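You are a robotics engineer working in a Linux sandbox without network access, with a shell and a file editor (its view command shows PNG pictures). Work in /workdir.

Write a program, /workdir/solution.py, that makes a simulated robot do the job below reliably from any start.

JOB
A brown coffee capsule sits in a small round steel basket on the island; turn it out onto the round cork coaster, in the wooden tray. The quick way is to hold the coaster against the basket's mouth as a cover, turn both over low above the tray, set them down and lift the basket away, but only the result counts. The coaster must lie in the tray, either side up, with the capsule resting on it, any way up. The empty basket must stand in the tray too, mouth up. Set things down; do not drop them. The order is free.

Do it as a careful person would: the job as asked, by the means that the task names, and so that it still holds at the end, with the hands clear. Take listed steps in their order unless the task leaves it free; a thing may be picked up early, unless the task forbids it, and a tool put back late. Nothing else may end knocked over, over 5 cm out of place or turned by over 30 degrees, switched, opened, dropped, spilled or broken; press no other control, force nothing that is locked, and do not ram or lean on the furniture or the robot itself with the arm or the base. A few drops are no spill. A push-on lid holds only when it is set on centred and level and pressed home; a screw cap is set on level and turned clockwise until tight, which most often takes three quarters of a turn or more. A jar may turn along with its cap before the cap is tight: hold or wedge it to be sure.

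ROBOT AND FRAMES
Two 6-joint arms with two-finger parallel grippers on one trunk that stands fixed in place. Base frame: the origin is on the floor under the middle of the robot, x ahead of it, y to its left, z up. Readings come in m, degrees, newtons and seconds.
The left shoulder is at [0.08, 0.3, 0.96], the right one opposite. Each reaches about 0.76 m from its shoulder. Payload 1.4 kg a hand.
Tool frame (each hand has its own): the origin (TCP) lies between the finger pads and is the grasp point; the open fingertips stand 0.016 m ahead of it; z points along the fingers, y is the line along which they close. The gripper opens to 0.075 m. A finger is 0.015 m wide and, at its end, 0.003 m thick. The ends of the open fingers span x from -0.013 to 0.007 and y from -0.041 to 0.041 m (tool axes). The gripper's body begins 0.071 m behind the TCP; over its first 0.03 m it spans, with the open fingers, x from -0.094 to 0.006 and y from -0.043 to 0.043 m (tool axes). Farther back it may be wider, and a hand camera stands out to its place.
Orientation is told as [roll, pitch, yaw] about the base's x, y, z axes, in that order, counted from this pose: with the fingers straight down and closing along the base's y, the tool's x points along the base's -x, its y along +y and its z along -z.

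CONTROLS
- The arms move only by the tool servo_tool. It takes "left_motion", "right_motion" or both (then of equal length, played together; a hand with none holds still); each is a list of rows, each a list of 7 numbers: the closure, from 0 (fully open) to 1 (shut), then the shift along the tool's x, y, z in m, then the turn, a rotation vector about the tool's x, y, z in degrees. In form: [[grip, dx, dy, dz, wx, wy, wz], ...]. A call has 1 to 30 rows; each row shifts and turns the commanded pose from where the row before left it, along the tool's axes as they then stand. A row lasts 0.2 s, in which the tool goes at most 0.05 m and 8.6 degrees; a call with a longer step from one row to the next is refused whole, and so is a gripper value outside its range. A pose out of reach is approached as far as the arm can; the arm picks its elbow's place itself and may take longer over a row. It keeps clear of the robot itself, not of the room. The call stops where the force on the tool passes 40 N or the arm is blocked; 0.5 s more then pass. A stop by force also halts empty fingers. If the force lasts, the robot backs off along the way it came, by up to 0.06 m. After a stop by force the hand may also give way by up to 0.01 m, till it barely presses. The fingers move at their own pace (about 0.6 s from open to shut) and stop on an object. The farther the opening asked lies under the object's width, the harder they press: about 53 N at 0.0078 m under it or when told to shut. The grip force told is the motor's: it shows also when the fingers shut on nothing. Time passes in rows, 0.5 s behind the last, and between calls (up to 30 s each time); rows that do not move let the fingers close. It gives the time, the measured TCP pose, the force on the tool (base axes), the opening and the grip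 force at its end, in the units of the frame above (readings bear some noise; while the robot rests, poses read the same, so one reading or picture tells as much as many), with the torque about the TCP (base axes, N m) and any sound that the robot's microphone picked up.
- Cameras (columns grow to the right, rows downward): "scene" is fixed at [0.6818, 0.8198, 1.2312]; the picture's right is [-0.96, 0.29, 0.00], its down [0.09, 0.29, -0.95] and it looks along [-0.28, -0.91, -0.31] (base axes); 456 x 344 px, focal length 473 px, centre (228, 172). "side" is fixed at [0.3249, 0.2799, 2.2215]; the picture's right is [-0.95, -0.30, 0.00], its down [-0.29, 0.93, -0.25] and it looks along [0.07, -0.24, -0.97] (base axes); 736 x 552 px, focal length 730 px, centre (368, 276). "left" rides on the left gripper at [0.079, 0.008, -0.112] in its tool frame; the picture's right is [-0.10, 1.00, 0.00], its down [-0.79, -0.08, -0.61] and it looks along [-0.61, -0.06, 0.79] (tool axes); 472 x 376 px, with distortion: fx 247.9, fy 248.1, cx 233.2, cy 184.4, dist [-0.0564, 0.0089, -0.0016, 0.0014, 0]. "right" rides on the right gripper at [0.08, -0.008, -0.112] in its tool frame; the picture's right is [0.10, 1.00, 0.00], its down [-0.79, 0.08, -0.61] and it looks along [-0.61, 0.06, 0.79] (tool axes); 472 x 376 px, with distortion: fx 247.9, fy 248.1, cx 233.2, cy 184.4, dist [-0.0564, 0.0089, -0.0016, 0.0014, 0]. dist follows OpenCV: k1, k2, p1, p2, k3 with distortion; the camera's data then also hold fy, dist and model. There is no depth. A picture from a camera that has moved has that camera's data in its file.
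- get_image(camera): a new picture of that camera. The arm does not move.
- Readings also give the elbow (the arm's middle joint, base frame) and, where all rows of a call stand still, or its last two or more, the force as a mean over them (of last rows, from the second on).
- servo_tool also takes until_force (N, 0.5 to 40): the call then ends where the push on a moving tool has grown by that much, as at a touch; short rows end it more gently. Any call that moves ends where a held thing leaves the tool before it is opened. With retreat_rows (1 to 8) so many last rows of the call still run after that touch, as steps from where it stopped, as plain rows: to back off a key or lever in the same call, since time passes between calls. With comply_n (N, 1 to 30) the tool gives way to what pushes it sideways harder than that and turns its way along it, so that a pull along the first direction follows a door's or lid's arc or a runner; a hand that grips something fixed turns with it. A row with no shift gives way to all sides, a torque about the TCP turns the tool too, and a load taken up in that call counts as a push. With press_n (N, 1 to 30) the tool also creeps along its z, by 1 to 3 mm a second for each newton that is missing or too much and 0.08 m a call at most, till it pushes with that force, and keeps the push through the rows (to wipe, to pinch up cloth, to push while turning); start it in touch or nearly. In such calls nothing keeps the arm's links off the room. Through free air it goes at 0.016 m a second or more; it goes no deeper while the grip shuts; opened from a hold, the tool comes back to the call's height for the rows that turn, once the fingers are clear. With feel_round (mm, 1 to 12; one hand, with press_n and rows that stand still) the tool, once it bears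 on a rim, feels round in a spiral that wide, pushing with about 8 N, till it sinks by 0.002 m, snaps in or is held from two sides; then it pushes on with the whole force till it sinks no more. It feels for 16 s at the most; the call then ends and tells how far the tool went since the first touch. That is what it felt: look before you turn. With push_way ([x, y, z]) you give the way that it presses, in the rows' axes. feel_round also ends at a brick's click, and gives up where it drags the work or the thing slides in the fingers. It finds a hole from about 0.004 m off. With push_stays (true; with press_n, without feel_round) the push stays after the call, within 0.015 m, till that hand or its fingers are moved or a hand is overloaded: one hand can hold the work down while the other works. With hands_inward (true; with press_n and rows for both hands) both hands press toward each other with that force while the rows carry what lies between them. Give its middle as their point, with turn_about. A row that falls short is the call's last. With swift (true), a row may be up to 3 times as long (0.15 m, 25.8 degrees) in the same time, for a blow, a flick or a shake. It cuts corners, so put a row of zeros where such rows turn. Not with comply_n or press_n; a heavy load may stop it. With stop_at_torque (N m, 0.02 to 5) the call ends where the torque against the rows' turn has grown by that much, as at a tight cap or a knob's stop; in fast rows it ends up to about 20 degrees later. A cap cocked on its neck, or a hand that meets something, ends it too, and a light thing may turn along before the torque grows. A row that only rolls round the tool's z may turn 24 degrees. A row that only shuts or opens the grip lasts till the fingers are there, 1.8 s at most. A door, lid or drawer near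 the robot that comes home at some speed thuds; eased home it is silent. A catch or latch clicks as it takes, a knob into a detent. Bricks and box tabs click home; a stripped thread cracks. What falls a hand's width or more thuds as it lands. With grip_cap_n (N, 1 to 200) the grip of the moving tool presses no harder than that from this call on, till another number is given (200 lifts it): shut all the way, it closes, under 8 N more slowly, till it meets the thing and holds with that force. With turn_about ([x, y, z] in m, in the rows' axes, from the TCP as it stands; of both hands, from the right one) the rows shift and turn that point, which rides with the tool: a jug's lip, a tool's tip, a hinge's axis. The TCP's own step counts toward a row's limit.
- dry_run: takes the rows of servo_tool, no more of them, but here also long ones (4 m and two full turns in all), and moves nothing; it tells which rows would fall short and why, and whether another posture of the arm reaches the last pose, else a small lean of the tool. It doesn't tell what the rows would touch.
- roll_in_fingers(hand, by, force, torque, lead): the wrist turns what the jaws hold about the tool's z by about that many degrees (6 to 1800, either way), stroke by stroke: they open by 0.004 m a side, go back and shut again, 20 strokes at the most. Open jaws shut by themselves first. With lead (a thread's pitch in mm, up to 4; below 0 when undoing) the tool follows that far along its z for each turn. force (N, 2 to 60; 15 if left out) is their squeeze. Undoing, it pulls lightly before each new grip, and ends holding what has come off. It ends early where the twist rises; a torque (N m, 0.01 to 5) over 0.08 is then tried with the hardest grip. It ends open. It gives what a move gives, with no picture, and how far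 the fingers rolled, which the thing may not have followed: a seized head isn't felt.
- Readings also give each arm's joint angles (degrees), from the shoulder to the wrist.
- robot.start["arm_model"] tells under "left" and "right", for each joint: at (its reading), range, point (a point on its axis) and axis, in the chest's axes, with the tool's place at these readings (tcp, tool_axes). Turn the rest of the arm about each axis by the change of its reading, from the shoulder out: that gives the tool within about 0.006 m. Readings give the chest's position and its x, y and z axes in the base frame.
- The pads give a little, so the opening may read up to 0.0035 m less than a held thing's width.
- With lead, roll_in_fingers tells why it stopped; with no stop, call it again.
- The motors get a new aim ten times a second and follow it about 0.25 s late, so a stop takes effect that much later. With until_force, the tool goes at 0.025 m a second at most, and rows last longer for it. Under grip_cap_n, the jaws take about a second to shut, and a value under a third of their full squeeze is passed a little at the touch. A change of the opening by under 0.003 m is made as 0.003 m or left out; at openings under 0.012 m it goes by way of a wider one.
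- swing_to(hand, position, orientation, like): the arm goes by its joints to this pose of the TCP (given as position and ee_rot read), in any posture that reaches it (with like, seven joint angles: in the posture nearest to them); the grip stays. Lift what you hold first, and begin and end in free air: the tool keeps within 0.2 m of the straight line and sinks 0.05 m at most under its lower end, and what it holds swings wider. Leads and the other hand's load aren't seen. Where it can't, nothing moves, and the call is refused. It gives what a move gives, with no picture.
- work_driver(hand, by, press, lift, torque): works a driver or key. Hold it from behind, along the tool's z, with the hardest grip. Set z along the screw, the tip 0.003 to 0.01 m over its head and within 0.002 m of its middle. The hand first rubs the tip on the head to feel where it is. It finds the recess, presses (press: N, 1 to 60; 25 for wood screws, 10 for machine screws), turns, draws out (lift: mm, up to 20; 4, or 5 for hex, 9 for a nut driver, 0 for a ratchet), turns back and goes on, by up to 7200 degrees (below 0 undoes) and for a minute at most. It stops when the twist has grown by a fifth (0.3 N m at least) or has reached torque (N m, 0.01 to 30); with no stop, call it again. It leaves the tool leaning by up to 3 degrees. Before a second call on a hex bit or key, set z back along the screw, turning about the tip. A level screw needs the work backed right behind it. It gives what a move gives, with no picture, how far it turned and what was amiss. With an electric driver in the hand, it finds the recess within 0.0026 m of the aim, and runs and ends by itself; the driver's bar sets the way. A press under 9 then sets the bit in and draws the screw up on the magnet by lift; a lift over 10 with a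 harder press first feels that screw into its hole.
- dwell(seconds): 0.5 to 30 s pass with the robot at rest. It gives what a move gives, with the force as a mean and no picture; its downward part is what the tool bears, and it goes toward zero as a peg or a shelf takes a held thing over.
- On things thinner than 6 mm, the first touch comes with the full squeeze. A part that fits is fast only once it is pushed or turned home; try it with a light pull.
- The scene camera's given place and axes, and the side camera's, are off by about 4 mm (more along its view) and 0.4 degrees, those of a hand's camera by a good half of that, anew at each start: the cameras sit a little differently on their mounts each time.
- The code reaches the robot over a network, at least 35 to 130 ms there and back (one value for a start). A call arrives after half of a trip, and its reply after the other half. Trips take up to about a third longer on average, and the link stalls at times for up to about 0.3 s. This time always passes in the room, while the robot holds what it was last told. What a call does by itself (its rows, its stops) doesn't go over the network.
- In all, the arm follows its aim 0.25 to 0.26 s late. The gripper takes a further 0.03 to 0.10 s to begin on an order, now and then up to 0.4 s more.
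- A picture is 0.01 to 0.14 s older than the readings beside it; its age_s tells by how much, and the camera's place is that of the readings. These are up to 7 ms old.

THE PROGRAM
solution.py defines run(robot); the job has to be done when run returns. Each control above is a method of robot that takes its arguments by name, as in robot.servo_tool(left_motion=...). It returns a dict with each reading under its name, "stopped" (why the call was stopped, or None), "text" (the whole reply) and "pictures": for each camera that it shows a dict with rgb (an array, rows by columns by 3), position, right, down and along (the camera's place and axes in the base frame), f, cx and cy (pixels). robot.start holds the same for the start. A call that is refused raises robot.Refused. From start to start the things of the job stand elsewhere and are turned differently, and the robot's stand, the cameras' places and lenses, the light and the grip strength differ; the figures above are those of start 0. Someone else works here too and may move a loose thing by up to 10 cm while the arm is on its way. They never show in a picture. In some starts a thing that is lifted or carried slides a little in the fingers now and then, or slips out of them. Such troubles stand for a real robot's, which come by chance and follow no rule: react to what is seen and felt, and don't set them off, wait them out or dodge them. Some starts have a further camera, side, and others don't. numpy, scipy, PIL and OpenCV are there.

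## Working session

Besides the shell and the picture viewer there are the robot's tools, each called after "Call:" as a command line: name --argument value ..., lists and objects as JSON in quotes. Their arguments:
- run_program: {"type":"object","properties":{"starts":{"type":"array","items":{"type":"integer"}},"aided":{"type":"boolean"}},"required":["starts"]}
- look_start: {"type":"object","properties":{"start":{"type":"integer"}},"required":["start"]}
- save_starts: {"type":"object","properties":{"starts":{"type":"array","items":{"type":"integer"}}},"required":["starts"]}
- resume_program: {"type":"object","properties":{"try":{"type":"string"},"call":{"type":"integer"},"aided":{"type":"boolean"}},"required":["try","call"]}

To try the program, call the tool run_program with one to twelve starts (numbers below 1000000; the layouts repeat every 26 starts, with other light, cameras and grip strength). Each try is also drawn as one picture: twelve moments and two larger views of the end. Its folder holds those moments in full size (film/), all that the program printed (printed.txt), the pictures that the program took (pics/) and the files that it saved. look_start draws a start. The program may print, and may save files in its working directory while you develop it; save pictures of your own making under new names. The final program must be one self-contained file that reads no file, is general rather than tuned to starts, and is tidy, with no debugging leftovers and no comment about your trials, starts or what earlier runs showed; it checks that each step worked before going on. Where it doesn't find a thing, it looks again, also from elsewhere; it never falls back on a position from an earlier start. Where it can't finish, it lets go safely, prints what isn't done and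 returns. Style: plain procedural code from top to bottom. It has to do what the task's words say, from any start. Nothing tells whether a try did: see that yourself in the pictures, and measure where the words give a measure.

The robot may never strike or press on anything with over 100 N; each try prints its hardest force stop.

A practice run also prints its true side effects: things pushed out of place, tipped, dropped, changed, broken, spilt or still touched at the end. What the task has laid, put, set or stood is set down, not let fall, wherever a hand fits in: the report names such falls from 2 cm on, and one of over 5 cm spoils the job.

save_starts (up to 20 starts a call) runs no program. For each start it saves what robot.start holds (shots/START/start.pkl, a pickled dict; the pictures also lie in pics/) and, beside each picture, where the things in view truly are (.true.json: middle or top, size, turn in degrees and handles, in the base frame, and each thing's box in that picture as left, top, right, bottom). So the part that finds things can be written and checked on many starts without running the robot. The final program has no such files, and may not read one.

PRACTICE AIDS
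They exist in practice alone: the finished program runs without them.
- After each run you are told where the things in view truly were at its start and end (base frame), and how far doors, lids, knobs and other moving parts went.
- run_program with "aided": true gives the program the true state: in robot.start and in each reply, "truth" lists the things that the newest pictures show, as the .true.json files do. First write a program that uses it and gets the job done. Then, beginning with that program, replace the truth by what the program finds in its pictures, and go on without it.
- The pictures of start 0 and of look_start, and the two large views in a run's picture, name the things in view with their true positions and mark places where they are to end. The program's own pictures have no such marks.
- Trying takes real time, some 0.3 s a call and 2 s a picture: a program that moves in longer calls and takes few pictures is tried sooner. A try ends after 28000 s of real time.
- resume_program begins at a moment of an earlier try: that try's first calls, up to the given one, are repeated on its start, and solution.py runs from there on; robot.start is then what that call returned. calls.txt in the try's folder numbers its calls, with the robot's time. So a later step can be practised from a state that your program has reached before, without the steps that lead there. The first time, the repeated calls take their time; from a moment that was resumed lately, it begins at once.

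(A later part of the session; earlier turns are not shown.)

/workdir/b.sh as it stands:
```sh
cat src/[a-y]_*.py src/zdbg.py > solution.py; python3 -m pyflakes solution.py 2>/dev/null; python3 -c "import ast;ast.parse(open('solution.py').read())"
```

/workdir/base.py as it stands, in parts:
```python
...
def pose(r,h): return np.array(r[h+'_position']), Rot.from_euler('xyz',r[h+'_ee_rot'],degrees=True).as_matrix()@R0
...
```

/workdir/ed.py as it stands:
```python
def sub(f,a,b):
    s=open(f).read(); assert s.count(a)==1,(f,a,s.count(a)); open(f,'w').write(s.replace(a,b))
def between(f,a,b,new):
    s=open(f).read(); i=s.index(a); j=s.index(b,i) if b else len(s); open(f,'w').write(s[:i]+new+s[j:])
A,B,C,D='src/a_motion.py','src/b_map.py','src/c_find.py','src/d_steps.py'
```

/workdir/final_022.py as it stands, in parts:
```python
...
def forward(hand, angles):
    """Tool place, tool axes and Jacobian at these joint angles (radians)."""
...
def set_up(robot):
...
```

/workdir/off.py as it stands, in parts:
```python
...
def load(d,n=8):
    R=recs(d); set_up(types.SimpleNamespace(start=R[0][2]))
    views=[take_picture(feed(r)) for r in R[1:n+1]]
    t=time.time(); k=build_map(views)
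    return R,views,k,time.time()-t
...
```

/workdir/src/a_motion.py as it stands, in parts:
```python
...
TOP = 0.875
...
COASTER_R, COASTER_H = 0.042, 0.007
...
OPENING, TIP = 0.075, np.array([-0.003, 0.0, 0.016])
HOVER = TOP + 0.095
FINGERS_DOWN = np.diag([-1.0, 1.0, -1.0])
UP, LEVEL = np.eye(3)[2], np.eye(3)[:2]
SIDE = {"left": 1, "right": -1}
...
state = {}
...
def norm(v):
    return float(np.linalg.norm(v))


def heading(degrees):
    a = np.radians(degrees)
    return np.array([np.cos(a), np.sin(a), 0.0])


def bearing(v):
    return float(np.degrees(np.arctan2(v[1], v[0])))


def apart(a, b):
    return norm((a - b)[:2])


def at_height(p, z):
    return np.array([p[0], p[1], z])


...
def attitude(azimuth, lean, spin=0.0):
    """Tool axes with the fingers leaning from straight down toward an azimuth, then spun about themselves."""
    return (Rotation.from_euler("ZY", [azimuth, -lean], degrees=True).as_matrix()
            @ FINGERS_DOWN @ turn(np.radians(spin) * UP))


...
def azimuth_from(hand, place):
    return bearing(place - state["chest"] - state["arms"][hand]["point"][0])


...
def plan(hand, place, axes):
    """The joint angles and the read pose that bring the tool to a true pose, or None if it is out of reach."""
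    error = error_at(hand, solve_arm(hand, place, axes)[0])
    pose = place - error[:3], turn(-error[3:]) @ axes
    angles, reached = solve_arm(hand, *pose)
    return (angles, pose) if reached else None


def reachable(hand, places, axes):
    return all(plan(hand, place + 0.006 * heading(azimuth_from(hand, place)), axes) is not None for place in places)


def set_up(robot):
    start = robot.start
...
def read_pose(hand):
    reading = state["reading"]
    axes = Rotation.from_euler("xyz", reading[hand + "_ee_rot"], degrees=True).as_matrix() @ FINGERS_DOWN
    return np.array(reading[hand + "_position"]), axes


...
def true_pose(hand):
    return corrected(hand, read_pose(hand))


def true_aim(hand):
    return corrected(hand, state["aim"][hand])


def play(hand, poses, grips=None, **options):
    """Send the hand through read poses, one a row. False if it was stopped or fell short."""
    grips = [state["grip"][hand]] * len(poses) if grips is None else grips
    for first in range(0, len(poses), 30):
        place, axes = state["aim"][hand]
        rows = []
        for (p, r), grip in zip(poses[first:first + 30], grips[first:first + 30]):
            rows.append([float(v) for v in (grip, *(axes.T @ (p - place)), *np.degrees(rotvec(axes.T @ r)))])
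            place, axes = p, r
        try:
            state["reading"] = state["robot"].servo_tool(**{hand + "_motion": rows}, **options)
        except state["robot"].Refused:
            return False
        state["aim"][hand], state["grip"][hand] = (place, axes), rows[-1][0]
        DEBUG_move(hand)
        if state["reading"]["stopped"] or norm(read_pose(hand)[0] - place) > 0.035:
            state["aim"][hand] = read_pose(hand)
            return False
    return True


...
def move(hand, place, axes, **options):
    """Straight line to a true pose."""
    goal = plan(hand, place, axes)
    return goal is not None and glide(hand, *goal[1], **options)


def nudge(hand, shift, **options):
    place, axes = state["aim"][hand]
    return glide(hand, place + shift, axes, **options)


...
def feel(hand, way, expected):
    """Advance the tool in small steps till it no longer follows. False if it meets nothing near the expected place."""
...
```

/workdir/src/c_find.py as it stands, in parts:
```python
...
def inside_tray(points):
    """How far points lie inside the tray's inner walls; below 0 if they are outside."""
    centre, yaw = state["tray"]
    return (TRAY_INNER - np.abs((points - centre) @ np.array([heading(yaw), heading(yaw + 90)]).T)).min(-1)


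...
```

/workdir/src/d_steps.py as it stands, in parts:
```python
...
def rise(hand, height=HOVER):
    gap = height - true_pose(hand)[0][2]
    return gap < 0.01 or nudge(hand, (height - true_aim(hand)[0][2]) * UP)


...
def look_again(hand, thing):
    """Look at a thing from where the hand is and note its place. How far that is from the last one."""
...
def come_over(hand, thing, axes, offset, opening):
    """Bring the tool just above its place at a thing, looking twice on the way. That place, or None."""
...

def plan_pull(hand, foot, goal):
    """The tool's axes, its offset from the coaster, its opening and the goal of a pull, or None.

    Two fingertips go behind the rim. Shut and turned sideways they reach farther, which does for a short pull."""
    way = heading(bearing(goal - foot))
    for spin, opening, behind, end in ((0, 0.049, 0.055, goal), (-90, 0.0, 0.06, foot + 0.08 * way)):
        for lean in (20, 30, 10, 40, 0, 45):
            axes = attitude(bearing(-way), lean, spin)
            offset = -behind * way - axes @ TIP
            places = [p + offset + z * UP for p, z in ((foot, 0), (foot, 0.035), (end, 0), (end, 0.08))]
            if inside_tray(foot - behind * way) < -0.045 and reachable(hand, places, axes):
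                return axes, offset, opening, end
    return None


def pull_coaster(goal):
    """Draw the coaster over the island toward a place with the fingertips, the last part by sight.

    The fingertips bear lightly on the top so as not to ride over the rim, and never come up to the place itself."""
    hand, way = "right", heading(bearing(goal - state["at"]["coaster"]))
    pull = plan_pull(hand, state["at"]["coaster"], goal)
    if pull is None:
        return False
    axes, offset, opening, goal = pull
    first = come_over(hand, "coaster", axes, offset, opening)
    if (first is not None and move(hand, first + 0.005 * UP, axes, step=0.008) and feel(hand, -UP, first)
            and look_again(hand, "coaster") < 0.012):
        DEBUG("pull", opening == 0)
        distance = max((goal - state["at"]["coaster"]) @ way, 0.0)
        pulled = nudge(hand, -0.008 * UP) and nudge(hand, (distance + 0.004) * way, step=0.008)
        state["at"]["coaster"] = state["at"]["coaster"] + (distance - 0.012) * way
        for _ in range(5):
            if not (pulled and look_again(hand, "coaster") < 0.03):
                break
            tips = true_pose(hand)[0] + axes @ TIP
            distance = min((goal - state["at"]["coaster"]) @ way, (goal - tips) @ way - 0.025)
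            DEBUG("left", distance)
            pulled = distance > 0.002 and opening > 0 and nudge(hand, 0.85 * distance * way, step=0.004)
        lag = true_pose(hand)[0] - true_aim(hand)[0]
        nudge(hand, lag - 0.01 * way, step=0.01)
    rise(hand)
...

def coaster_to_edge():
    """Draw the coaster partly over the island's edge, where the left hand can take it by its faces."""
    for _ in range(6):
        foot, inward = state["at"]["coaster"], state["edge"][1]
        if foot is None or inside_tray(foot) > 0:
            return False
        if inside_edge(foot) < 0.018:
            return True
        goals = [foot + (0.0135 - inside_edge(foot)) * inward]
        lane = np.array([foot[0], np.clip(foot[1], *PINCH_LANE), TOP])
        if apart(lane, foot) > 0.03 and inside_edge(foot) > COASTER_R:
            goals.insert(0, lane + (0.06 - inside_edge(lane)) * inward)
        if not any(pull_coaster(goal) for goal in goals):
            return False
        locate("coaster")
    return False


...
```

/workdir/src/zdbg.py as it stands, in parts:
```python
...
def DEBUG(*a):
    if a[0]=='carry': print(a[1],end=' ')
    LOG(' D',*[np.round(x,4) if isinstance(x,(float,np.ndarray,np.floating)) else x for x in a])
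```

View /workdir/v/t.png

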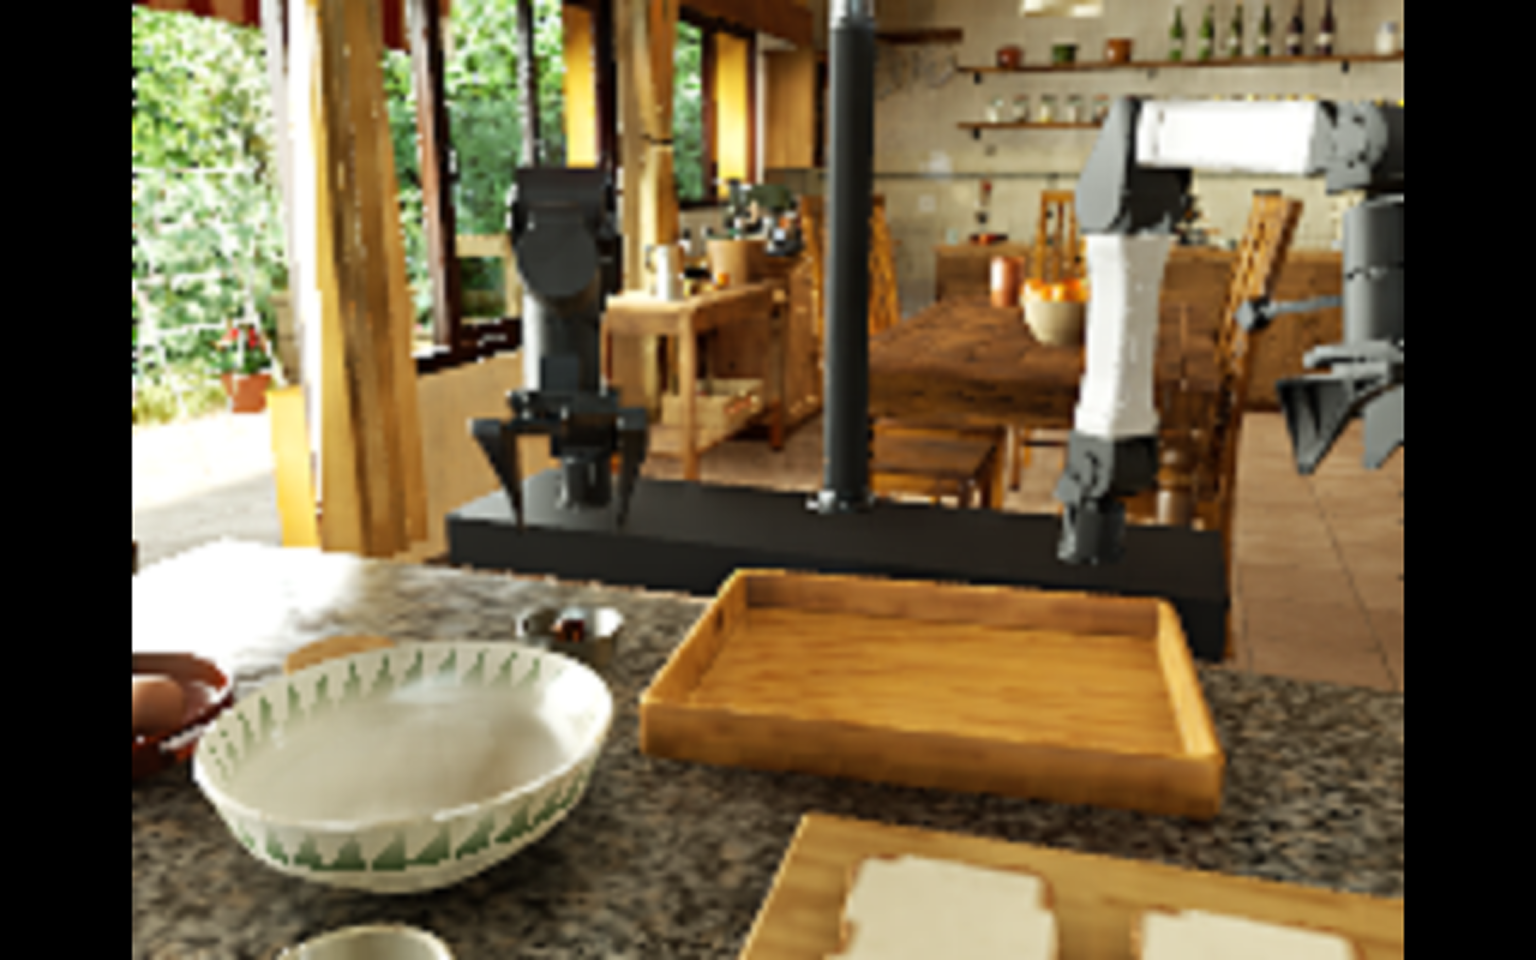

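```bash
cd /workdir && python3 - <<'E'
import cv2,glob,numpy as np
f=sorted(glob.glob('/workdir/runs/026_start5218/film/*'))
ims=[cv2.resize(cv2.imread(f[i])[0:290,150:560],None,fx=1.9,fy=1.9,interpolation=cv2.INTER_CUBIC) for i in (9,11)]
cv2.imwrite('/workdir/v/t.png',np.hstack(ims))
import pickle
s=pickle.load(open('/workdir/runs/024_start5218/p001.pkl','rb'))[2]
print(s['arm_model']['left'])
E
```

```text
{'at': [-36.2, 1.71, 0.0, 90.64, 84.62, 89.68, -36.04], 'range': [[-148.0, 173.0], [-88.0, 118.0], [0.0, 0.0], [2.0, 175.0], [-88.0, 88.0], [2.0, 178.0], [-118.0, 118.0]], 'point': [[0.06, 0.3, -0.0409], [0.0762, 0.3118, 0.0], [0.0762, 0.3118, 0.0], [0.0825, 0.3164, 0.2639], [0.282, 0.4625, 0.3138], [0.317, 0.4881, 0.242], [0.2868, 0.4657, 0.2046]], 'axis': [[0.0, 0.0, -1.0], [-0.5906, 0.807, 0.0], [0.0, 0.0, 0.0], [-0.5906, 0.807, 0.0], [-0.5906, 0.807, 0.0], [0.8058, 0.5898, 0.0529], [-0.046, -0.0267, 0.9986]], 'slides': [False, False, False, False, False, False, False], 'tcp': [0.2489, 0.4691, 0.0718], 'tool_axes': [[-0.9989, -0.0021, -0.0461], [-0.0033, 0.9996, 0.0265], [0.046, 0.0267, -0.9986]]}
```

View /workdir/v/t.png

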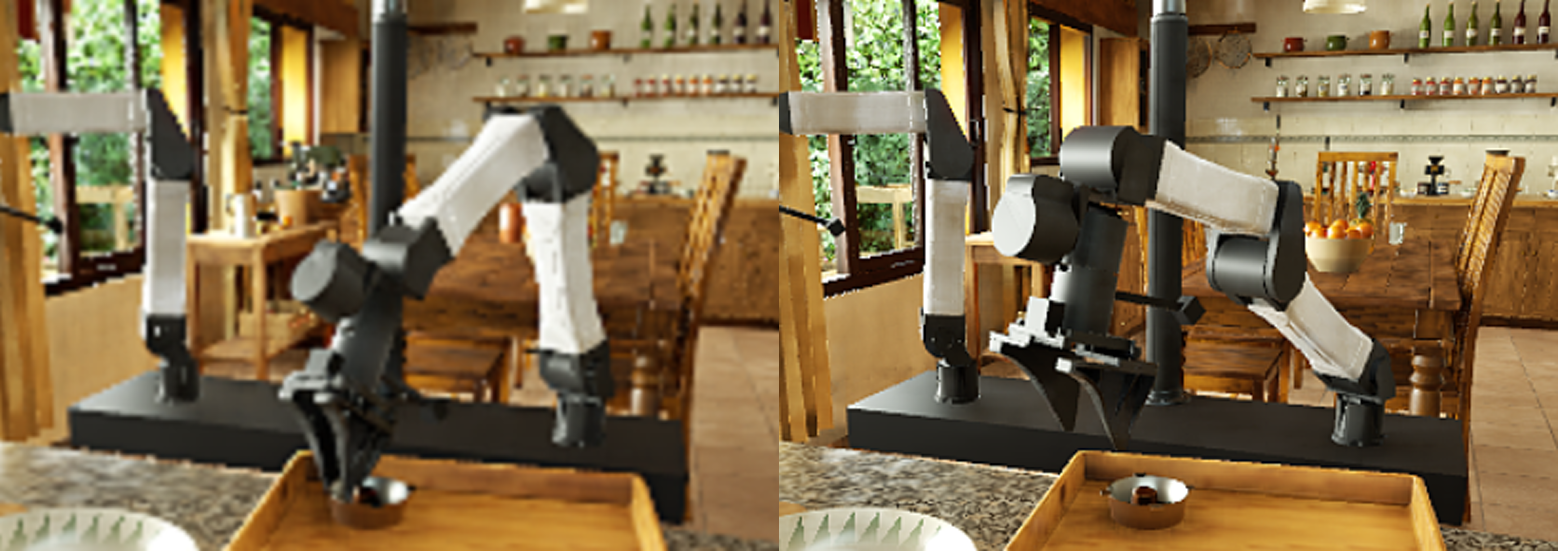

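```bash
cd /workdir && cat > tswing2.py <<'E'

def run(robot):
    def show(r,tag=''):
        h='left'; print(tag,r['time_s'],r[h+'_position'],r[h+'_ee_rot'],r[h+'_joint angles'],r[h+'_contact_force'],r[h+'_moment'],[l[:150] for l in r['text'].split('\n') if 'reach' in l or 'stop' in l])
    show(robot.start)
    print(robot.dry_run(left_motion=[[0,0,0,0,0,0,0]])['text'][:400])
    show(robot.servo_tool(left_motion=[[0,0,0,0,0,0,0]]))
    for i in range(7): show(robot.servo_tool(left_motion=[[0,0,0,0,0,-3,0]]),'-y')
    for i in range(9): show(robot.servo_tool(left_motion=[[0,0,0,0,0,3,0]]),'+y')
E
cp tswing2.py solution.py
```

```text
(no output)
```

Call:
resume_program --try "024_start5218" --call 53 --aided true

```text
start 5218: the program ran to its end; ended at 84 s after 18 calls; force stops 0; side effects: none; picture: runs/027_start5218/film.png
truly, at the start (base frame, m): cork coaster middle [0.584, -0.231, 0.878], turned 0.0 degrees; wooden tray top [0.49, 0.216, 0.884], turned -83.0 degrees; coffee capsule middle [0.51, -0.07, 0.892], turned -90.0 degrees; moka basket middle [0.51, -0.07, 0.888], turned -90.0 degrees; wooden tray middle [0.49, 0.216, 0.895], turned -83.0 degrees; egg middle [0.733, -0.267, 0.9], turned 167.0 degrees; egg middle [0.745, -0.323, 0.9], turned 157.0 degrees; earthenware dish middle [0.75, -0.29, 0.891], turned 85.0 degrees
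truly, at the end (base frame, m): cork coaster middle [0.584, -0.231, 0.878], turned 0.0 degrees; wooden tray top [0.49, 0.216, 0.884], turned -83.0 degrees; coffee capsule middle [0.458, 0.123, 0.901], turned -68.0 degrees; moka basket middle [0.455, 0.125, 0.897], turned -63.0 degrees; wooden tray middle [0.49, 0.216, 0.895], turned -83.0 degrees; wide mixing bowl middle [0.77, -0.02, 0.913], turned -90.0 degrees; slice of bread middle [0.789, 0.285, 0.898]; olive wood board middle [0.79, 0.35, 0.883], turned -86.0 degrees; egg middle [0.733, -0.267, 0.9], turned 167.0 degrees
 70.5 [0.4834, 0.0666, 0.9965] [2.3, -20.0, -30.5] [29.6, 45.2, 0.0, 37.3, 77.4, 92.0, -0.8] [-12.5, 6.4, -9.5] [-0.47, -0.85, 0.04] []
every row is in reach
 71.5 [0.4853, 0.0655, 0.9911] [2.3, -19.9, -30.5] [29.6, 45.4, 0.0, 38.4, 76.3, 92.0, -0.8] [-12.3, 6.5, -9.3] [-0.52, -0.98, 0.07] []
-y 72.3 [0.4575, 0.0819, 0.9818] [2.1, -13.8, -30.7] [29.5, 41.8, 0.0, 46.1, 78.2, 91.9, -1.1] [9.8, -5.9, 4.5] [0.02, -0.08, 0.01] []
-y 73.1 [0.4553, 0.0833, 0.9864] [2.2, -16.9, -30.7] [29.5, 36.4, 0.0, 54.4, 72.2, 91.9, -1.1] [8.8, -5.9, 3.7] [0.08, 0.04, 0.02] []
-y 73.8 [0.454, 0.084, 0.9816] [2.2, -19.1, -31.0] [29.5, 32.9, 0.0, 61.5, 66.5, 91.8, -1.4] [5.5, -4.0, 3.7] [0.05, 0.06, -0.04] []
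-y 74.6 [0.4543, 0.0837, 0.9834] [2.4, -22.2, -31.0] [29.5, 29.3, 0.0, 67.2, 61.2, 91.8, -1.4] [7.5, -6.5, 3.7] [0.09, 0.07, 0.03] []
-y 75.3 [0.4538, 0.0836, 0.9833] [2.3, -25.4, -31.1] [29.5, 25.7, 0.0, 73.3, 55.6, 91.6, -1.4] [4.2, -3.9, 2.9] [0.09, 0.08, 0.07] []
-y 76.1 [0.4538, 0.0838, 0.9831] [2.3, -28.4, -31.4] [29.4, 22.5, 0.0, 78.7, 50.3, 91.4, -1.7] [7.2, -4.6, 2.6] [0.03, 0.05, 0.0] []
-y 76.9 [0.4543, 0.084, 0.9833] [2.5, -31.5, -31.5] [29.4, 19.8, 0.0, 83.4, 45.3, 91.5, -1.7] [7.5, -4.8, 2.6] [0.07, 0.1, 0.04] []
+y 77.6 [0.4545, 0.0836, 0.992] [2.3, -30.1, -31.4] [29.4, 21.2, 0.0, 79.0, 49.7, 91.3, -1.7] [-5.2, 2.3, -2.2] [-0.04, -0.04, 0.01] []
+y 78.4 [0.4529, 0.0846, 0.9886] [2.1, -26.7, -31.4] [29.3, 24.1, 0.0, 74.6, 54.5, 91.2, -1.8] [-4.9, 3.8, -3.0] [-0.04, -0.06, 0.04] []
+y 79.2 [0.4543, 0.084, 0.9892] [1.9, -24.0, -31.2] [29.3, 27.5, 0.0, 68.9, 59.6, 91.1, -1.8] [-5.9, 2.7, -3.5] [-0.08, -0.05, -0.02] []
+y 80.0 [0.4549, 0.0847, 0.9899] [1.9, -21.1, -31.0] [29.2, 31.0, 0.0, 62.9, 65.0, 91.3, -1.6] [-9.1, 5.0, -4.3] [-0.02, -0.1, 0.06] []
+y 80.8 [0.4535, 0.0844, 0.9894] [1.8, -18.2, -31.0] [29.3, 34.3, 0.0, 57.2, 70.3, 91.3, -1.6] [-5.1, 3.9, -3.1] [-0.09, -0.07, 0.02] []
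+y 81.5 [0.4534, 0.0845, 0.9875] [1.5, -14.5, -30.7] [29.3, 39.4, 0.0, 49.0, 77.1, 91.2, -1.4] [-7.9, 4.9, -5.2] [-0.07, -0.03, -0.02] []
+y 82.4 [0.482, 0.0685, 0.9911] [1.8, -19.2, -30.8] [29.3, 44.8, 0.0, 39.2, 76.7, 91.3, -1.4] [-12.1, 7.6, -9.4] [-0.51, -0.84, -0.02] []
+y 83.1 [0.496, 0.0611, 0.9933] [2.0, -22.1, -30.6] [29.3, 46.8, 0.0, 35.8, 75.3, 91.5, -1.2] [-13.5, 7.8, -11.6] [-0.77, -1.3, -0.06] []
+y 83.9 [0.4958, 0.0614, 0.9922] [2.0, -21.9, -30.6] [29.3, 47.1, 0.0, 35.3, 75.7, 91.5, -1.2] [0.0, 0.4, -4.2] [-0.72, -1.21, -0.02] []
```

```bash
cd /workdir && cat runs/027_start5218/printed.txt
```

```text
 70.5 [0.4834, 0.0666, 0.9965] [2.3, -20.0, -30.5] [29.6, 45.2, 0.0, 37.3, 77.4, 92.0, -0.8] [-12.5, 6.4, -9.5] [-0.47, -0.85, 0.04] []
every row is in reach
 71.5 [0.4853, 0.0655, 0.9911] [2.3, -19.9, -30.5] [29.6, 45.4, 0.0, 38.4, 76.3, 92.0, -0.8] [-12.3, 6.5, -9.3] [-0.52, -0.98, 0.07] []
-y 72.3 [0.4575, 0.0819, 0.9818] [2.1, -13.8, -30.7] [29.5, 41.8, 0.0, 46.1, 78.2, 91.9, -1.1] [9.8, -5.9, 4.5] [0.02, -0.08, 0.01] []
-y 73.1 [0.4553, 0.0833, 0.9864] [2.2, -16.9, -30.7] [29.5, 36.4, 0.0, 54.4, 72.2, 91.9, -1.1] [8.8, -5.9, 3.7] [0.08, 0.04, 0.02] []
-y 73.8 [0.454, 0.084, 0.9816] [2.2, -19.1, -31.0] [29.5, 32.9, 0.0, 61.5, 66.5, 91.8, -1.4] [5.5, -4.0, 3.7] [0.05, 0.06, -0.04] []
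-y 74.6 [0.4543, 0.0837, 0.9834] [2.4, -22.2, -31.0] [29.5, 29.3, 0.0, 67.2, 61.2, 91.8, -1.4] [7.5, -6.5, 3.7] [0.09, 0.07, 0.03] []
-y 75.3 [0.4538, 0.0836, 0.9833] [2.3, -25.4, -31.1] [29.5, 25.7, 0.0, 73.3, 55.6, 91.6, -1.4] [4.2, -3.9, 2.9] [0.09, 0.08, 0.07] []
-y 76.1 [0.4538, 0.0838, 0.9831] [2.3, -28.4, -31.4] [29.4, 22.5, 0.0, 78.7, 50.3, 91.4, -1.7] [7.2, -4.6, 2.6] [0.03, 0.05, 0.0] []
-y 76.9 [0.4543, 0.084, 0.9833] [2.5, -31.5, -31.5] [29.4, 19.8, 0.0, 83.4, 45.3, 91.5, -1.7] [7.5, -4.8, 2.6] [0.07, 0.1, 0.04] []
+y 77.6 [0.4545, 0.0836, 0.992] [2.3, -30.1, -31.4] [29.4, 21.2, 0.0, 79.0, 49.7, 91.3, -1.7] [-5.2, 2.3, -2.2] [-0.04, -0.04, 0.01] []
+y 78.4 [0.4529, 0.0846, 0.9886] [2.1, -26.7, -31.4] [29.3, 24.1, 0.0, 74.6, 54.5, 91.2, -1.8] [-4.9, 3.8, -3.0] [-0.04, -0.06, 0.04] []
+y 79.2 [0.4543, 0.084, 0.9892] [1.9, -24.0, -31.2] [29.3, 27.5, 0.0, 68.9, 59.6, 91.1, -1.8] [-5.9, 2.7, -3.5] [-0.08, -0.05, -0.02] []
+y 80.0 [0.4549, 0.0847, 0.9899] [1.9, -21.1, -31.0] [29.2, 31.0, 0.0, 62.9, 65.0, 91.3, -1.6] [-9.1, 5.0, -4.3] [-0.02, -0.1, 0.06] []
+y 80.8 [0.4535, 0.0844, 0.9894] [1.8, -18.2, -31.0] [29.3, 34.3, 0.0, 57.2, 70.3, 91.3, -1.6] [-5.1, 3.9, -3.1] [-0.09, -0.07, 0.02] []
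+y 81.5 [0.4534, 0.0845, 0.9875] [1.5, -14.5, -30.7] [29.3, 39.4, 0.0, 49.0, 77.1, 91.2, -1.4] [-7.9, 4.9, -5.2] [-0.07, -0.03, -0.02] []
+y 82.4 [0.482, 0.0685, 0.9911] [1.8, -19.2, -30.8] [29.3, 44.8, 0.0, 39.2, 76.7, 91.3, -1.4] [-12.1, 7.6, -9.4] [-0.51, -0.84, -0.02] []
+y 83.1 [0.496, 0.0611, 0.9933] [2.0, -22.1, -30.6] [29.3, 46.8, 0.0, 35.8, 75.3, 91.5, -1.2] [-13.5, 7.8, -11.6] [-0.77, -1.3, -0.06] []
+y 83.9 [0.4958, 0.0614, 0.9922] [2.0, -21.9, -30.6] [29.3, 47.1, 0.0, 35.3, 75.7, 91.5, -1.2] [0.0, 0.4, -4.2] [-0.72, -1.21, -0.02] []
```

```bash
cd /workdir && sh b.sh && cat > j5.py <<'E'
import pickle,glob,numpy as np,sys
sys.path.insert(0,'.')
rows=[]
for d in sorted(sum([glob.glob('runs/%s_*'%p) for p in ('014','015','016','017','018','021','023','024')],[])):
    o=[]
    for f in sorted(glob.glob(d+'/p*.pkl'))[:60]:
        try: r=pickle.load(open(f,'rb'))
        except Exception as e: continue
        rd=r[3]
        if r[1] not in('left','right'): continue
        h=r[1]; q=rd[h+'_joint angles']; m=np.linalg.norm(rd[h+'_moment'][:2])
        if q[4]>74: o.append('%s%.0f/%.0f/%.0f:%.2f'%(h[0],q[4],q[3],q[6],m))
    if o: print(d[5:],' '.join(o[:12]))
E
python3 j5.py | cut -c1-240
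```

```text
014_start20 l78/84/-6:0.06 l79/62/14:0.07 r79/82/-5:0.07 r80/60/14:0.04 r78/37/-1:0.09 l83/52/0:0.15 r76/70/-0:0.06 l75/47/1:0.08 l82/53/1:0.07 l86/52/79:0.12 l77/62/80:0.06 l78/62/80:0.02
014_start40 l78/83/-5:0.03 l78/63/14:0.04 r79/82/-5:0.05 r79/61/14:0.06 l81/54/0:0.04 r82/50/0:0.03 r76/82/1:0.05 l81/52/1:0.08 l82/49/0:0.08
014_start41 l79/82/-6:0.08 l79/61/14:0.08 r79/82/-6:0.11 r79/61/14:0.09 r80/71/1:0.09 r74/92/1:0.04 r74/92/1:0.07 l75/65/0:0.10 l75/64/0:0.08 l76/63/-0:0.06 l76/62/-0:0.07
014_start42 l79/83/-5:0.09 l79/61/14:0.07 r79/83/-5:0.01 r79/62/14:0.05 l75/64/-1:0.02 r78/57/-0:0.07 r80/66/-0:0.06 l75/63/-1:0.07 l80/38/-1:0.04 l81/47/-1:0.02 l84/30/-1:0.05
014_start43 l79/83/-5:0.05 l79/61/14:0.05 r79/83/-6:0.09 r79/62/14:0.05 r76/37/1:0.04 l82/49/-1:0.06 r79/54/1:0.05 l82/49/-1:0.07
014_start44 l79/83/-5:0.06 l79/61/14:0.07 r79/83/-5:0.02 r80/61/14:0.02 r76/32/-0:0.09 r75/34/0:0.07 r75/34/0:0.04 r74/35/0:0.04 r81/83/-5:0.03 r82/62/14:0.05 r77/82/0:0.03 r77/81/-0:0.09
014_start45 l79/83/-6:0.11 l80/61/14:0.03 r79/82/-6:0.00 r80/60/14:0.04 r77/47/3:0.04 l77/75/-2:0.03 r76/81/2:0.05 l77/59/-1:0.08 l77/75/-2:0.06 l74/72/-2:0.05 l76/62/-1:0.07 l81/61/-2:0.08
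014_start46 l79/83/-5:0.06 l79/61/14:0.06 r79/83/-5:0.06 r79/62/14:0.10 r80/34/-0:0.04 l82/51/-0:0.07 r74/36/0:0.08 l75/44/0:0.08 l83/51/0:0.08 l79/47/0:0.04 l75/45/-0:0.05 l75/44/-0:0.09
014_start47 l79/83/-6:0.05 l79/62/14:0.06 r79/82/-5:0.07 r80/60/14:0.05 l77/67/2:0.03 r75/55/0:0.09 l81/45/3:0.04 l78/66/3:0.05 l75/63/3:0.07 l80/48/2:0.06 l83/52/3:0.04 l82/43/2:0.11
014_start48 l79/82/-6:0.04 l80/60/14:0.08 r79/82/-6:0.11 r80/60/14:0.05 l79/64/-2:0.05 r77/68/1:0.10 l79/62/-1:0.06 l74/52/-2:0.09 l74/52/-2:0.09 l80/62/-1:0.08
014_start49 l79/84/-6:0.02 l79/62/14:0.11 r79/83/-5:0.05 r78/63/14:0.07 r74/38/0:0.08 l75/71/2:0.05 r82/44/0:0.04 l77/51/2:0.08 l75/72/2:0.07 l76/53/2:0.05 l79/58/2:0.06 l77/51/2:0.03
014_start50 l79/83/-6:0.02 l79/62/14:0.07 r78/83/-5:0.09 r78/62/14:0.01 l76/74/-2:0.06 l76/73/-2:0.07 l82/45/-2:0.04 l81/58/-2:0.04 l84/41/-2:0.02 l84/39/-2:0.06
015_start41 l79/82/-6:0.08 l79/61/14:0.07 r79/83/-6:0.05 r79/61/14:0.09 r80/71/1:0.11 r74/91/1:0.06 r74/92/0:0.04 r74/92/1:0.04 r74/92/1:0.05 r74/92/1:0.07 r74/92/1:0.08 r74/92/1:0.05
015_start42 l79/82/-5:0.04 l79/62/14:0.09 r79/83/-6:0.02 r79/62/14:0.08 l84/51/-1:0.04 r78/58/-0:0.11 r80/64/-0:0.08 l84/51/-1:0.00 l81/47/-1:0.05
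015_start43 l79/83/-5:0.05 l79/61/14:0.04 r79/83/-6:0.04 r79/61/14:0.09 r75/38/1:0.09 l83/48/-1:0.09 r79/55/1:0.01 r74/84/2:0.03 l82/49/-0:0.02 l83/48/-1:0.05
015_start44 l78/84/-5:0.14 l79/61/14:0.07 r79/83/-5:0.03 r79/62/14:0.09 l75/63/-1:0.10 r76/32/0:0.09 r78/79/0:0.05 r78/80/-1:0.05 r78/80/-0:0.01 r78/80/-1:0.06 r78/78/-1:0.03 r78/79/-0:0.03
016_start19 l79/82/-6:0.04 l80/60/14:0.04 r78/83/-6:0.10 r80/60/14:0.03 r77/47/3:0.08 l78/73/-1:0.05 r75/82/3:0.06 l80/55/-1:0.11 l79/70/-1:0.03 l77/67/-1:0.07 l79/57/-1:0.04 l84/56/-1:0.06
016_start41 l79/82/-6:0.08 l79/61/14:0.04 r79/83/-6:0.04 r80/61/14:0.04 r80/70/1:0.07 r75/90/1:0.02 l74/66/0:0.10 l75/65/0:0.07 l76/63/-0:0.04 l76/63/0:0.08
016_start42 l79/83/-5:0.05 l80/61/14:0.05 r79/83/-5:0.01 r79/62/14:0.07 l85/51/-1:0.07 r78/68/-1:0.12
016_start44 l79/83/-6:0.09 l79/61/14:0.07 r79/83/-5:0.07 r80/61/14:0.03 l75/63/-1:0.11 r76/32/0:0.04 r78/80/0:0.04 l76/47/-1:0.08 l75/62/-1:0.07 l78/47/-1:0.27
017_start12 l79/82/-6:0.04 l79/62/14:0.05 r79/82/-5:0.01 r80/61/14:0.03 l75/66/1:0.10 r77/68/4:0.07 l76/64/1:0.02 l81/36/0:0.30 l82/50/1:0.06
017_start46 l79/83/-5:0.06 l79/61/14:0.06 r78/83/-5:0.05 r79/62/14:0.06 r80/35/-0:0.03 l82/51/-0:0.03 r78/40/-0:0.10 r76/70/0:0.05 l75/45/1:0.12 l82/50/0:0.07 l81/44/0:0.06 l75/47/-0:0.06
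018_start1 l79/83/-5:0.05 l79/61/14:0.06 r79/83/-6:0.07 r80/60/14:0.06 l75/61/0:0.05 l76/61/-27:0.11 l80/61/0:0.09 r83/45/1:0.04 r79/55/2:0.07 r74/83/2:0.09 r78/70/1:0.04 r83/46/1:0.06
018_start10 l79/83/-6:0.06 l79/62/14:0.06 r79/83/-5:0.06 r79/62/14:0.11 r77/35/-2:0.13 l82/54/3:0.08 l74/57/-16:0.01 l81/56/2:0.07 r79/66/-1:0.04 r82/48/-1:0.10 r82/59/-1:0.04 r76/75/-1:0.06
018_start13 l79/82/-6:0.05 l79/62/14:0.09 r79/82/-5:0.05 r79/62/14:0.10 r79/48/-1:0.04 r75/58/-1:0.03 l79/68/2:0.08 r80/44/-1:0.06 r82/53/-0:0.04
018_start15 l79/82/-5:0.05 l80/61/14:0.09 r79/83/-6:0.08 r79/61/14:0.06 r79/72/0:0.05 r74/92/1:0.05 r82/64/1:0.08 r80/70/0:0.09 r75/87/1:0.09
018_start25 l79/82/-5:0.10 l79/62/14:0.09 r79/82/-6:0.06 r79/61/14:0.08 r75/47/-1:0.09 l76/61/0:0.11 r78/65/-1:0.08 r78/78/88:0.10 r78/66/-0:0.12
018_start3 l78/82/-5:0.06 l79/62/14:0.05 r78/83/-6:0.08 r79/61/14:0.10 r79/33/2:0.06 l78/56/1:0.06 r84/58/2:0.06 r77/77/77:0.10 r82/63/2:0.07 r76/81/2:0.10 l80/54/1:0.05 l80/82/-5:0.04
018_start6 l79/83/-6:0.10 l79/61/14:0.11 r79/83/-6:0.01 r79/61/14:0.01 r77/46/2:0.02 l75/83/-0:0.09 l78/72/0:0.05 l75/82/0:0.05 l74/82/46:0.04 l77/73/0:0.04 l82/58/-0:0.08 l78/71/-0:0.03
018_start8 l79/83/-5:0.00 l79/61/14:0.04 r79/83/-5:0.04 r79/62/14:0.05 l77/83/-3:0.06 l78/63/16:0.10 r80/83/-5:0.07 r80/62/14:0.04 l78/84/-4:0.05 l78/62/16:0.01 r79/84/-5:0.06 r80/62/15:0.09
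021_start53 l79/83/-6:0.04 l79/61/14:0.06 r79/83/-6:0.04 r79/62/14:0.01 l81/60/0:0.04 r81/47/2:0.05 r76/74/2:0.06 l82/46/0:0.12 l81/61/0:0.08 l80/51/0:0.06 l80/62/0:0.04 l81/48/0:0.07
021_start56 l79/82/-6:0.01 l79/61/14:0.03 r79/83/-5:0.07 r79/62/14:0.06 r78/30/1:0.07 l80/57/-0:0.06 r82/44/2:0.04 r79/63/1:0.07 r81/72/1:0.06 l80/46/-0:0.02 l80/57/-1:0.03 l76/56/-1:0.05
021_start59 l79/82/-5:0.08 l80/61/14:0.07 r79/83/-5:0.04 r78/63/14:0.05 r81/48/2:0.08 r81/62/3:0.07
021_start606 l79/83/-5:0.09 l80/60/14:0.08 r79/82/-5:0.08 r79/62/14:0.07 l76/60/2:0.03 r84/57/1:0.09 l76/59/2:0.04 l76/58/1:0.06
021_start63 l79/82/-6:0.09 l79/63/14:0.09 r79/83/-6:0.04 r78/63/14:0.05 r78/45/-4:0.04 l78/76/2:0.07 r76/63/-4:0.03 l76/67/2:0.06 l78/75/2:0.08 l84/57/2:0.09 l78/76/1:0.10 l76/67/2:0.01
021_start67 l79/82/-5:0.08 l79/62/14:0.06 r79/83/-6:0.03 r79/61/14:0.09 r79/72/1:0.06 r74/92/2:0.09 l77/64/1:0.03 l76/64/0:0.05 l77/62/1:0.11 l78/61/1:0.05
021_start74 l79/83/-6:0.04 l79/61/14:0.08 r79/82/-6:0.05 r79/62/14:0.10 l81/59/-1:0.05 r76/69/1:0.09 l81/58/-1:0.09 l75/51/-1:0.01 l75/51/-1:0.01 l82/57/-1:0.09 l74/53/-1:0.03 l74/51/-1:0.08
021_start76 l79/83/-6:0.02 l79/62/14:0.09 r79/82/-5:0.04 r79/62/14:0.08 l83/56/-1:0.09 r81/33/-2:0.06 r77/68/-2:0.06 l83/54/-2:0.07 l75/71/-22:0.08 l80/51/-2:0.10 l82/56/-2:0.09 l81/49/-1:0.03
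023_start5218 l78/84/-6:0.09 l79/61/14:0.09 r79/82/-5:0.01 r80/62/14:0.03 r81/31/0:0.04 l78/40/-1:0.86 r77/81/0:0.06 l76/47/-1:0.09 l78/44/-1:0.59 l74/52/-2:0.03 l74/52/-2:0.04
024_start13 l79/82/-6:0.05 l79/62/14:0.09 r79/82/-6:0.13 r79/62/14:0.04 r79/48/-1:0.09 l78/69/2:0.05 r80/45/-1:0.05
024_start25 l79/82/-5:0.10 l79/62/14:0.03 r79/82/-6:0.02 r80/60/14:0.08 l77/61/1:0.05 r76/68/-1:0.06 r77/80/88:0.10 r77/66/-0:0.07 r77/79/88:0.10 r77/66/-1:0.08 l79/41/1:0.08 l76/61/0:0.09
024_start5200 l79/83/-5:0.05 l79/61/14:0.07 r79/82/-5:0.06 r79/61/14:0.09 l81/51/4:0.03 r82/48/1:0.07 l80/51/4:0.12 l78/46/4:0.08
024_start5216 l78/83/-5:0.08 l79/62/14:0.09 r79/83/-5:0.04 r79/61/14:0.06 l85/51/-2:0.03 r79/55/0:0.07 r80/64/0:0.06 l81/37/-1:0.04 l84/50/-1:0.03 l77/45/-1:0.07 l80/49/-2:0.06 l79/42/-2:0.04
024_start5218 l79/84/-6:0.05 l79/61/14:0.10 r79/82/-5:0.07 r80/61/14:0.03 r81/32/0:0.03 l84/70/-8:0.44 r77/81/0:0.04 r77/81/-0:0.05 r78/81/-0:0.06 r77/82/0:0.08 r78/80/-1:0.09 r78/81/-0:0.06
024_start5220 l79/83/-6:0.11 l79/61/14:0.05 r78/84/-5:0.09 r79/61/14:0.07 r81/33/0:0.09 l82/52/-0:0.05 r76/68/1:0.06 l74/46/0:0.06 l82/52/0:0.03 l78/50/0:0.08 l75/45/-0:0.09 l75/45/-0:0.02
```

```bash
cd /workdir && cat > j6.py <<'E'
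import pickle,numpy as np
exec(open('final_022.py').read())
np.set_printoptions(precision=2,suppress=True,linewidth=160)
class R: pass
r=R(); r.start=pickle.load(open('runs/024_start5218/p001.pkl','rb'))[2]; set_up(r)
import re
for l in open('runs/027_start5218/printed.txt'):
    m=re.findall(r'\[[^\]]*\]',l)
    if len(m)<5: continue
    q=np.array(eval(m[2])); F=np.array(eval(m[3])); M=np.array(eval(m[4]))
    p,Rm,J=forward('left',np.radians(q[[0,1,3,4,5,6]]))
    print(l[:8],q,J.T@np.r_[F,M/0.2],p.round(3))
E
python3 j6.py
```

```text
 70.5 [0 [29.6 45.2  0.  37.3 77.4 92.  -0.8] [ 0.17  2.92  3.75  2.8  -0.1   0.11] [0.48 0.07 1.  ]
 71.5 [0 [29.6 45.4  0.  38.4 76.3 92.  -0.8] [ 0.05  2.79  3.62  2.62 -0.04  0.13] [0.48 0.07 0.99]
-y 72.3  [29.5 41.8  0.  46.1 78.2 91.9 -1.1] [ 0.2  -1.76 -3.22 -2.91  0.02 -0.  ] [0.46 0.08 0.98]
-y 73.1  [29.5 36.4  0.  54.4 72.2 91.9 -1.1] [ 0.41 -1.24 -2.9  -2.59 -0.08  0.03] [0.46 0.08 0.99]
-y 73.8  [29.5 32.9  0.  61.5 66.5 91.8 -1.4] [ 0.43 -1.37 -2.33 -1.69 -0.12 -0.02] [0.45 0.08 0.98]
-y 74.6  [29.5 29.3  0.  67.2 61.2 91.8 -1.4] [ 0.91 -1.26 -3.02 -2.41 -0.28  0.08] [0.46 0.08 0.98]
-y 75.3  [29.5 25.7  0.  73.3 55.6 91.6 -1.4] [ 0.56 -1.   -2.   -1.38 -0.15  0.09] [0.45 0.08 0.98]
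-y 76.1  [29.4 22.5  0.  78.7 50.3 91.4 -1.7] [ 0.26 -0.86 -2.68 -2.12 -0.09  0.01] [0.45 0.08 0.98]
-y 76.9  [29.4 19.8  0.  83.4 45.3 91.5 -1.7] [ 0.23 -0.79 -2.77 -2.13 -0.07  0.04] [0.46 0.08 0.98]
+y 77.6  [29.4 21.2  0.  79.  49.7 91.3 -1.7] [ 0.21  0.71  1.89  1.43 -0.09  0.05] [0.45 0.08 0.99]
+y 78.4  [29.3 24.1  0.  74.6 54.5 91.2 -1.8] [-0.48  1.03  2.19  1.57  0.17  0.01] [0.45 0.09 0.99]
+y 79.2  [29.3 27.5  0.  68.9 59.6 91.1 -1.8] [ 0.23  1.23  2.32  1.65 -0.14  0.04] [0.45 0.08 0.99]
+y 80.0  [29.2 31.   0.  62.9 65.  91.3 -1.6] [-0.08  1.44  3.21  2.59  0.04  0.06] [0.46 0.09 0.99]
+y 80.8  [29.3 34.3  0.  57.2 70.3 91.3 -1.6] [-0.46  1.03  1.96  1.54  0.11  0.  ] [0.45 0.09 0.99]
+y 81.5  [29.3 39.4  0.  49.  77.1 91.2 -1.4] [-0.2   1.91  2.94  2.29  0.01 -0.01] [0.45 0.09 0.99]
+y 82.4  [29.3 44.8  0.  39.2 76.7 91.3 -1.4] [-0.39  2.91  3.83  2.82  0.06  0.01] [0.48 0.07 0.99]
+y 83.1  [29.3 46.8  0.  35.8 75.3 91.5 -1.2] [-0.12  3.52  4.1   2.79 -0.05  0.01] [0.5  0.06 0.99]
+y 83.9  [29.3 47.1  0.  35.3 75.7 91.5 -1.2] [-0.15  0.59 -0.19 -1.16 -0.    0.02] [0.5  0.06 0.99]
```

```bash
cd /workdir && cat t30.py; python3 - <<'E'
from ed import *
sub(A,'''def reachable(hand, places, axes):
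    return all(plan(hand, place + 0.006 * heading(azimuth_from(hand, place)), axes) is not None for place in places)
''','''def reachable(hand, places, axes):
    """Whether the hand gets to all these places with reach to spare and its wrist well short of the joint's end."""
    plans = (plan(hand, place + 0.006 * heading(azimuth_from(hand, place)), axes) for place in places)
    return all(goal is not None and goal[0][3] < WRIST_BEND for goal in plans)
''')
sub(A,'''HOVER = TOP + 0.095
''','''HOVER = TOP + 0.095
WRIST_BEND = np.radians(80)
''')
sub(A,'''def play(hand, poses, grips=None, **options):
''','''def stay(hand):
    """Make the pose that the tool has got to the commanded one, so that later rows start from a known pose."""
    reading, state["aim"][hand] = state["reading"], read_pose(hand)
    try:
        state["reading"] = state["robot"].swing_to(
            hand=hand, position=reading[hand + "_position"], orientation=reading[hand + "_ee_rot"],
            like=reading[hand + "_joint angles"])
    except state["robot"].Refused:
        pass


def play(hand, poses, grips=None, **options):
''')
sub(A,'''        if state["reading"]["stopped"] or norm(read_pose(hand)[0] - place) > 0.035:
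            state["aim"][hand] = read_pose(hand)
            return False
''','''        short = "out of reach" in state["reading"]["text"] or norm(read_pose(hand)[0] - place) > 0.035
        if state["reading"]["stopped"] or short:
            stay(hand)
            DEBUG("STAY", hand)
            return False
''')
between(D,'def plan_pull','def coaster_to_edge','''def plan_pull(hand, foot, goal):
    """The tool's axes, its offset from the coaster, its opening and the goal of a pull, or None.

    Two upright fingertips go behind the rim. Leaning, or shut and turned sideways, they reach farther but may ride
    up on it, so such a pull is kept short."""
    way = heading(bearing(goal - foot))
    nearer = foot + min(apart(goal, foot), 0.09) * way
    for spin, opening, behind, end, leans in ((0, 0.049, 0.055, goal, (20, 10, 0)),
                                              (0, 0.049, 0.055, nearer, (20, 25, 30, 35, 40, 45)),
                                              (-90, 0.0, 0.06, nearer, (20, 30, 10, 40, 0, 45))):
        for lean in leans:
            axes = attitude(bearing(-way), lean, spin)
            offset = -behind * way - axes @ TIP
            places = [p + offset + z * UP for p, z in ((foot, 0), (foot, 0.035), (end, 0), (end, 0.08))]
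            if inside_tray(foot - behind * way) < -0.045 and reachable(hand, places, axes):
                DEBUG("plan", spin, lean, end is goal)
                return axes, offset, opening, end
    return None


def fingertips(hand):
    place, axes = true_pose(hand)
    return at_height(place + axes @ TIP, TOP)


def draw(hand, way, goal):
    """Draw the fingertips, bearing lightly on the top, till the coaster is at the goal or is not seen before them."""
    pulled = nudge(hand, -0.004 * UP) and nudge(hand, ((goal - state["at"]["coaster"]) @ way + 0.004) * way, step=0.008)
    for _ in range(10):
        state["at"]["coaster"] = fingertips(hand) + COASTER_R * way
        if not (pulled and look_again(hand, "coaster") < 0.025):
            break
        distance = min((goal - state["at"]["coaster"]) @ way, (goal - fingertips(hand)) @ way - 0.025)
        DEBUG("left", distance)
        pulled = distance > 0.002 and nudge(hand, max(0.85 * distance, 0.003) * way, step=0.004)
    nudge(hand, true_pose(hand)[0] - true_aim(hand)[0] - 0.01 * way, step=0.01)


def pull_coaster(goal):
    """Bring the fingertips down behind the coaster and draw it toward a place. False if that is out of reach."""
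    hand, way = "right", heading(bearing(goal - state["at"]["coaster"]))
    pull = plan_pull(hand, state["at"]["coaster"], goal)
    if pull is None:
        return False
    axes, offset, opening, goal = pull
    first = come_over(hand, "coaster", axes, offset, opening)
    if (first is not None and move(hand, first + 0.005 * UP, axes, step=0.008) and feel(hand, -UP, first)
            and look_again(hand, "coaster") < 0.012):
        DEBUG("pull", opening == 0)
        draw(hand, way, goal)
    rise(hand)
    return True


''')
sub(D,'''    for _ in range(6):
        foot, inward''','''    for _ in range(8):
        foot, inward''')
E
sh b.sh
```

```text
exec(open('off.py').read())
import json
R=cached('runs/020_start606')
def grip(hand,azimuth,lean,side):
    axes = turn(np.radians(-side*BASKET_SLOPE) * heading(azimuth)) @ attitude(azimuth, lean)
    tip = (BASKET_R - 0.0035) * heading(azimuth + side*90) + 0.006 * np.sin(np.radians(lean)) * heading(azimuth)
    return axes, tip + 0.011 * UP - axes @ TIP
def cam(p,g):
    c=p+g[1]+g[0]@[.079,0,-.112]; return '(up %3.0f out %4.0f)'%((c[2]-TRAY_RIM)*1e3,(-inside_tray(c)-.015)*1e3)
def report(name,foot):
    spot=tray_spot(np.array([0.0, -0.4, 0.0]), 0.068, "coaster", 0.12); s='%s %s'%(name,foot[:2].round(2))
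    for hand,side in(('right',1),('left',1),('left',-1)):
        for lean in range(10,61,5):
            g=grip(hand,-SIDE[hand]*45,lean,side),grip(hand,azimuth_from(hand,spot),lean,side)
            if all(reachable(hand,[p+o+z*UP for z in(-.01,.07)],a) for p,(a,o) in zip((foot,spot),g)): break
        s+=' | %s%+d %d %s %s'%(hand[0],side,lean,cam(foot,g[0]),cam(spot,g[1]))
    print(s)
state['at']={'coaster':None}
report('606',np.array([.566,-.011,TOP]))
for h in SIDE: state['offsets'][h]*=0
for s in range(26):
    T=json.load(open(glob.glob('shots/%d/pics/*scene.true.json'%s)[0])); T=T if isinstance(T,list) else T.get('things',T)
    T={t['name']:t for t in T if 'centre' in t}
    state['tray']=(at_height(T['wooden tray']['centre'],TOP),T['wooden tray']['yaw']+90); report('%3d'%s,at_height(T['moka basket']['centre'],TOP))
```

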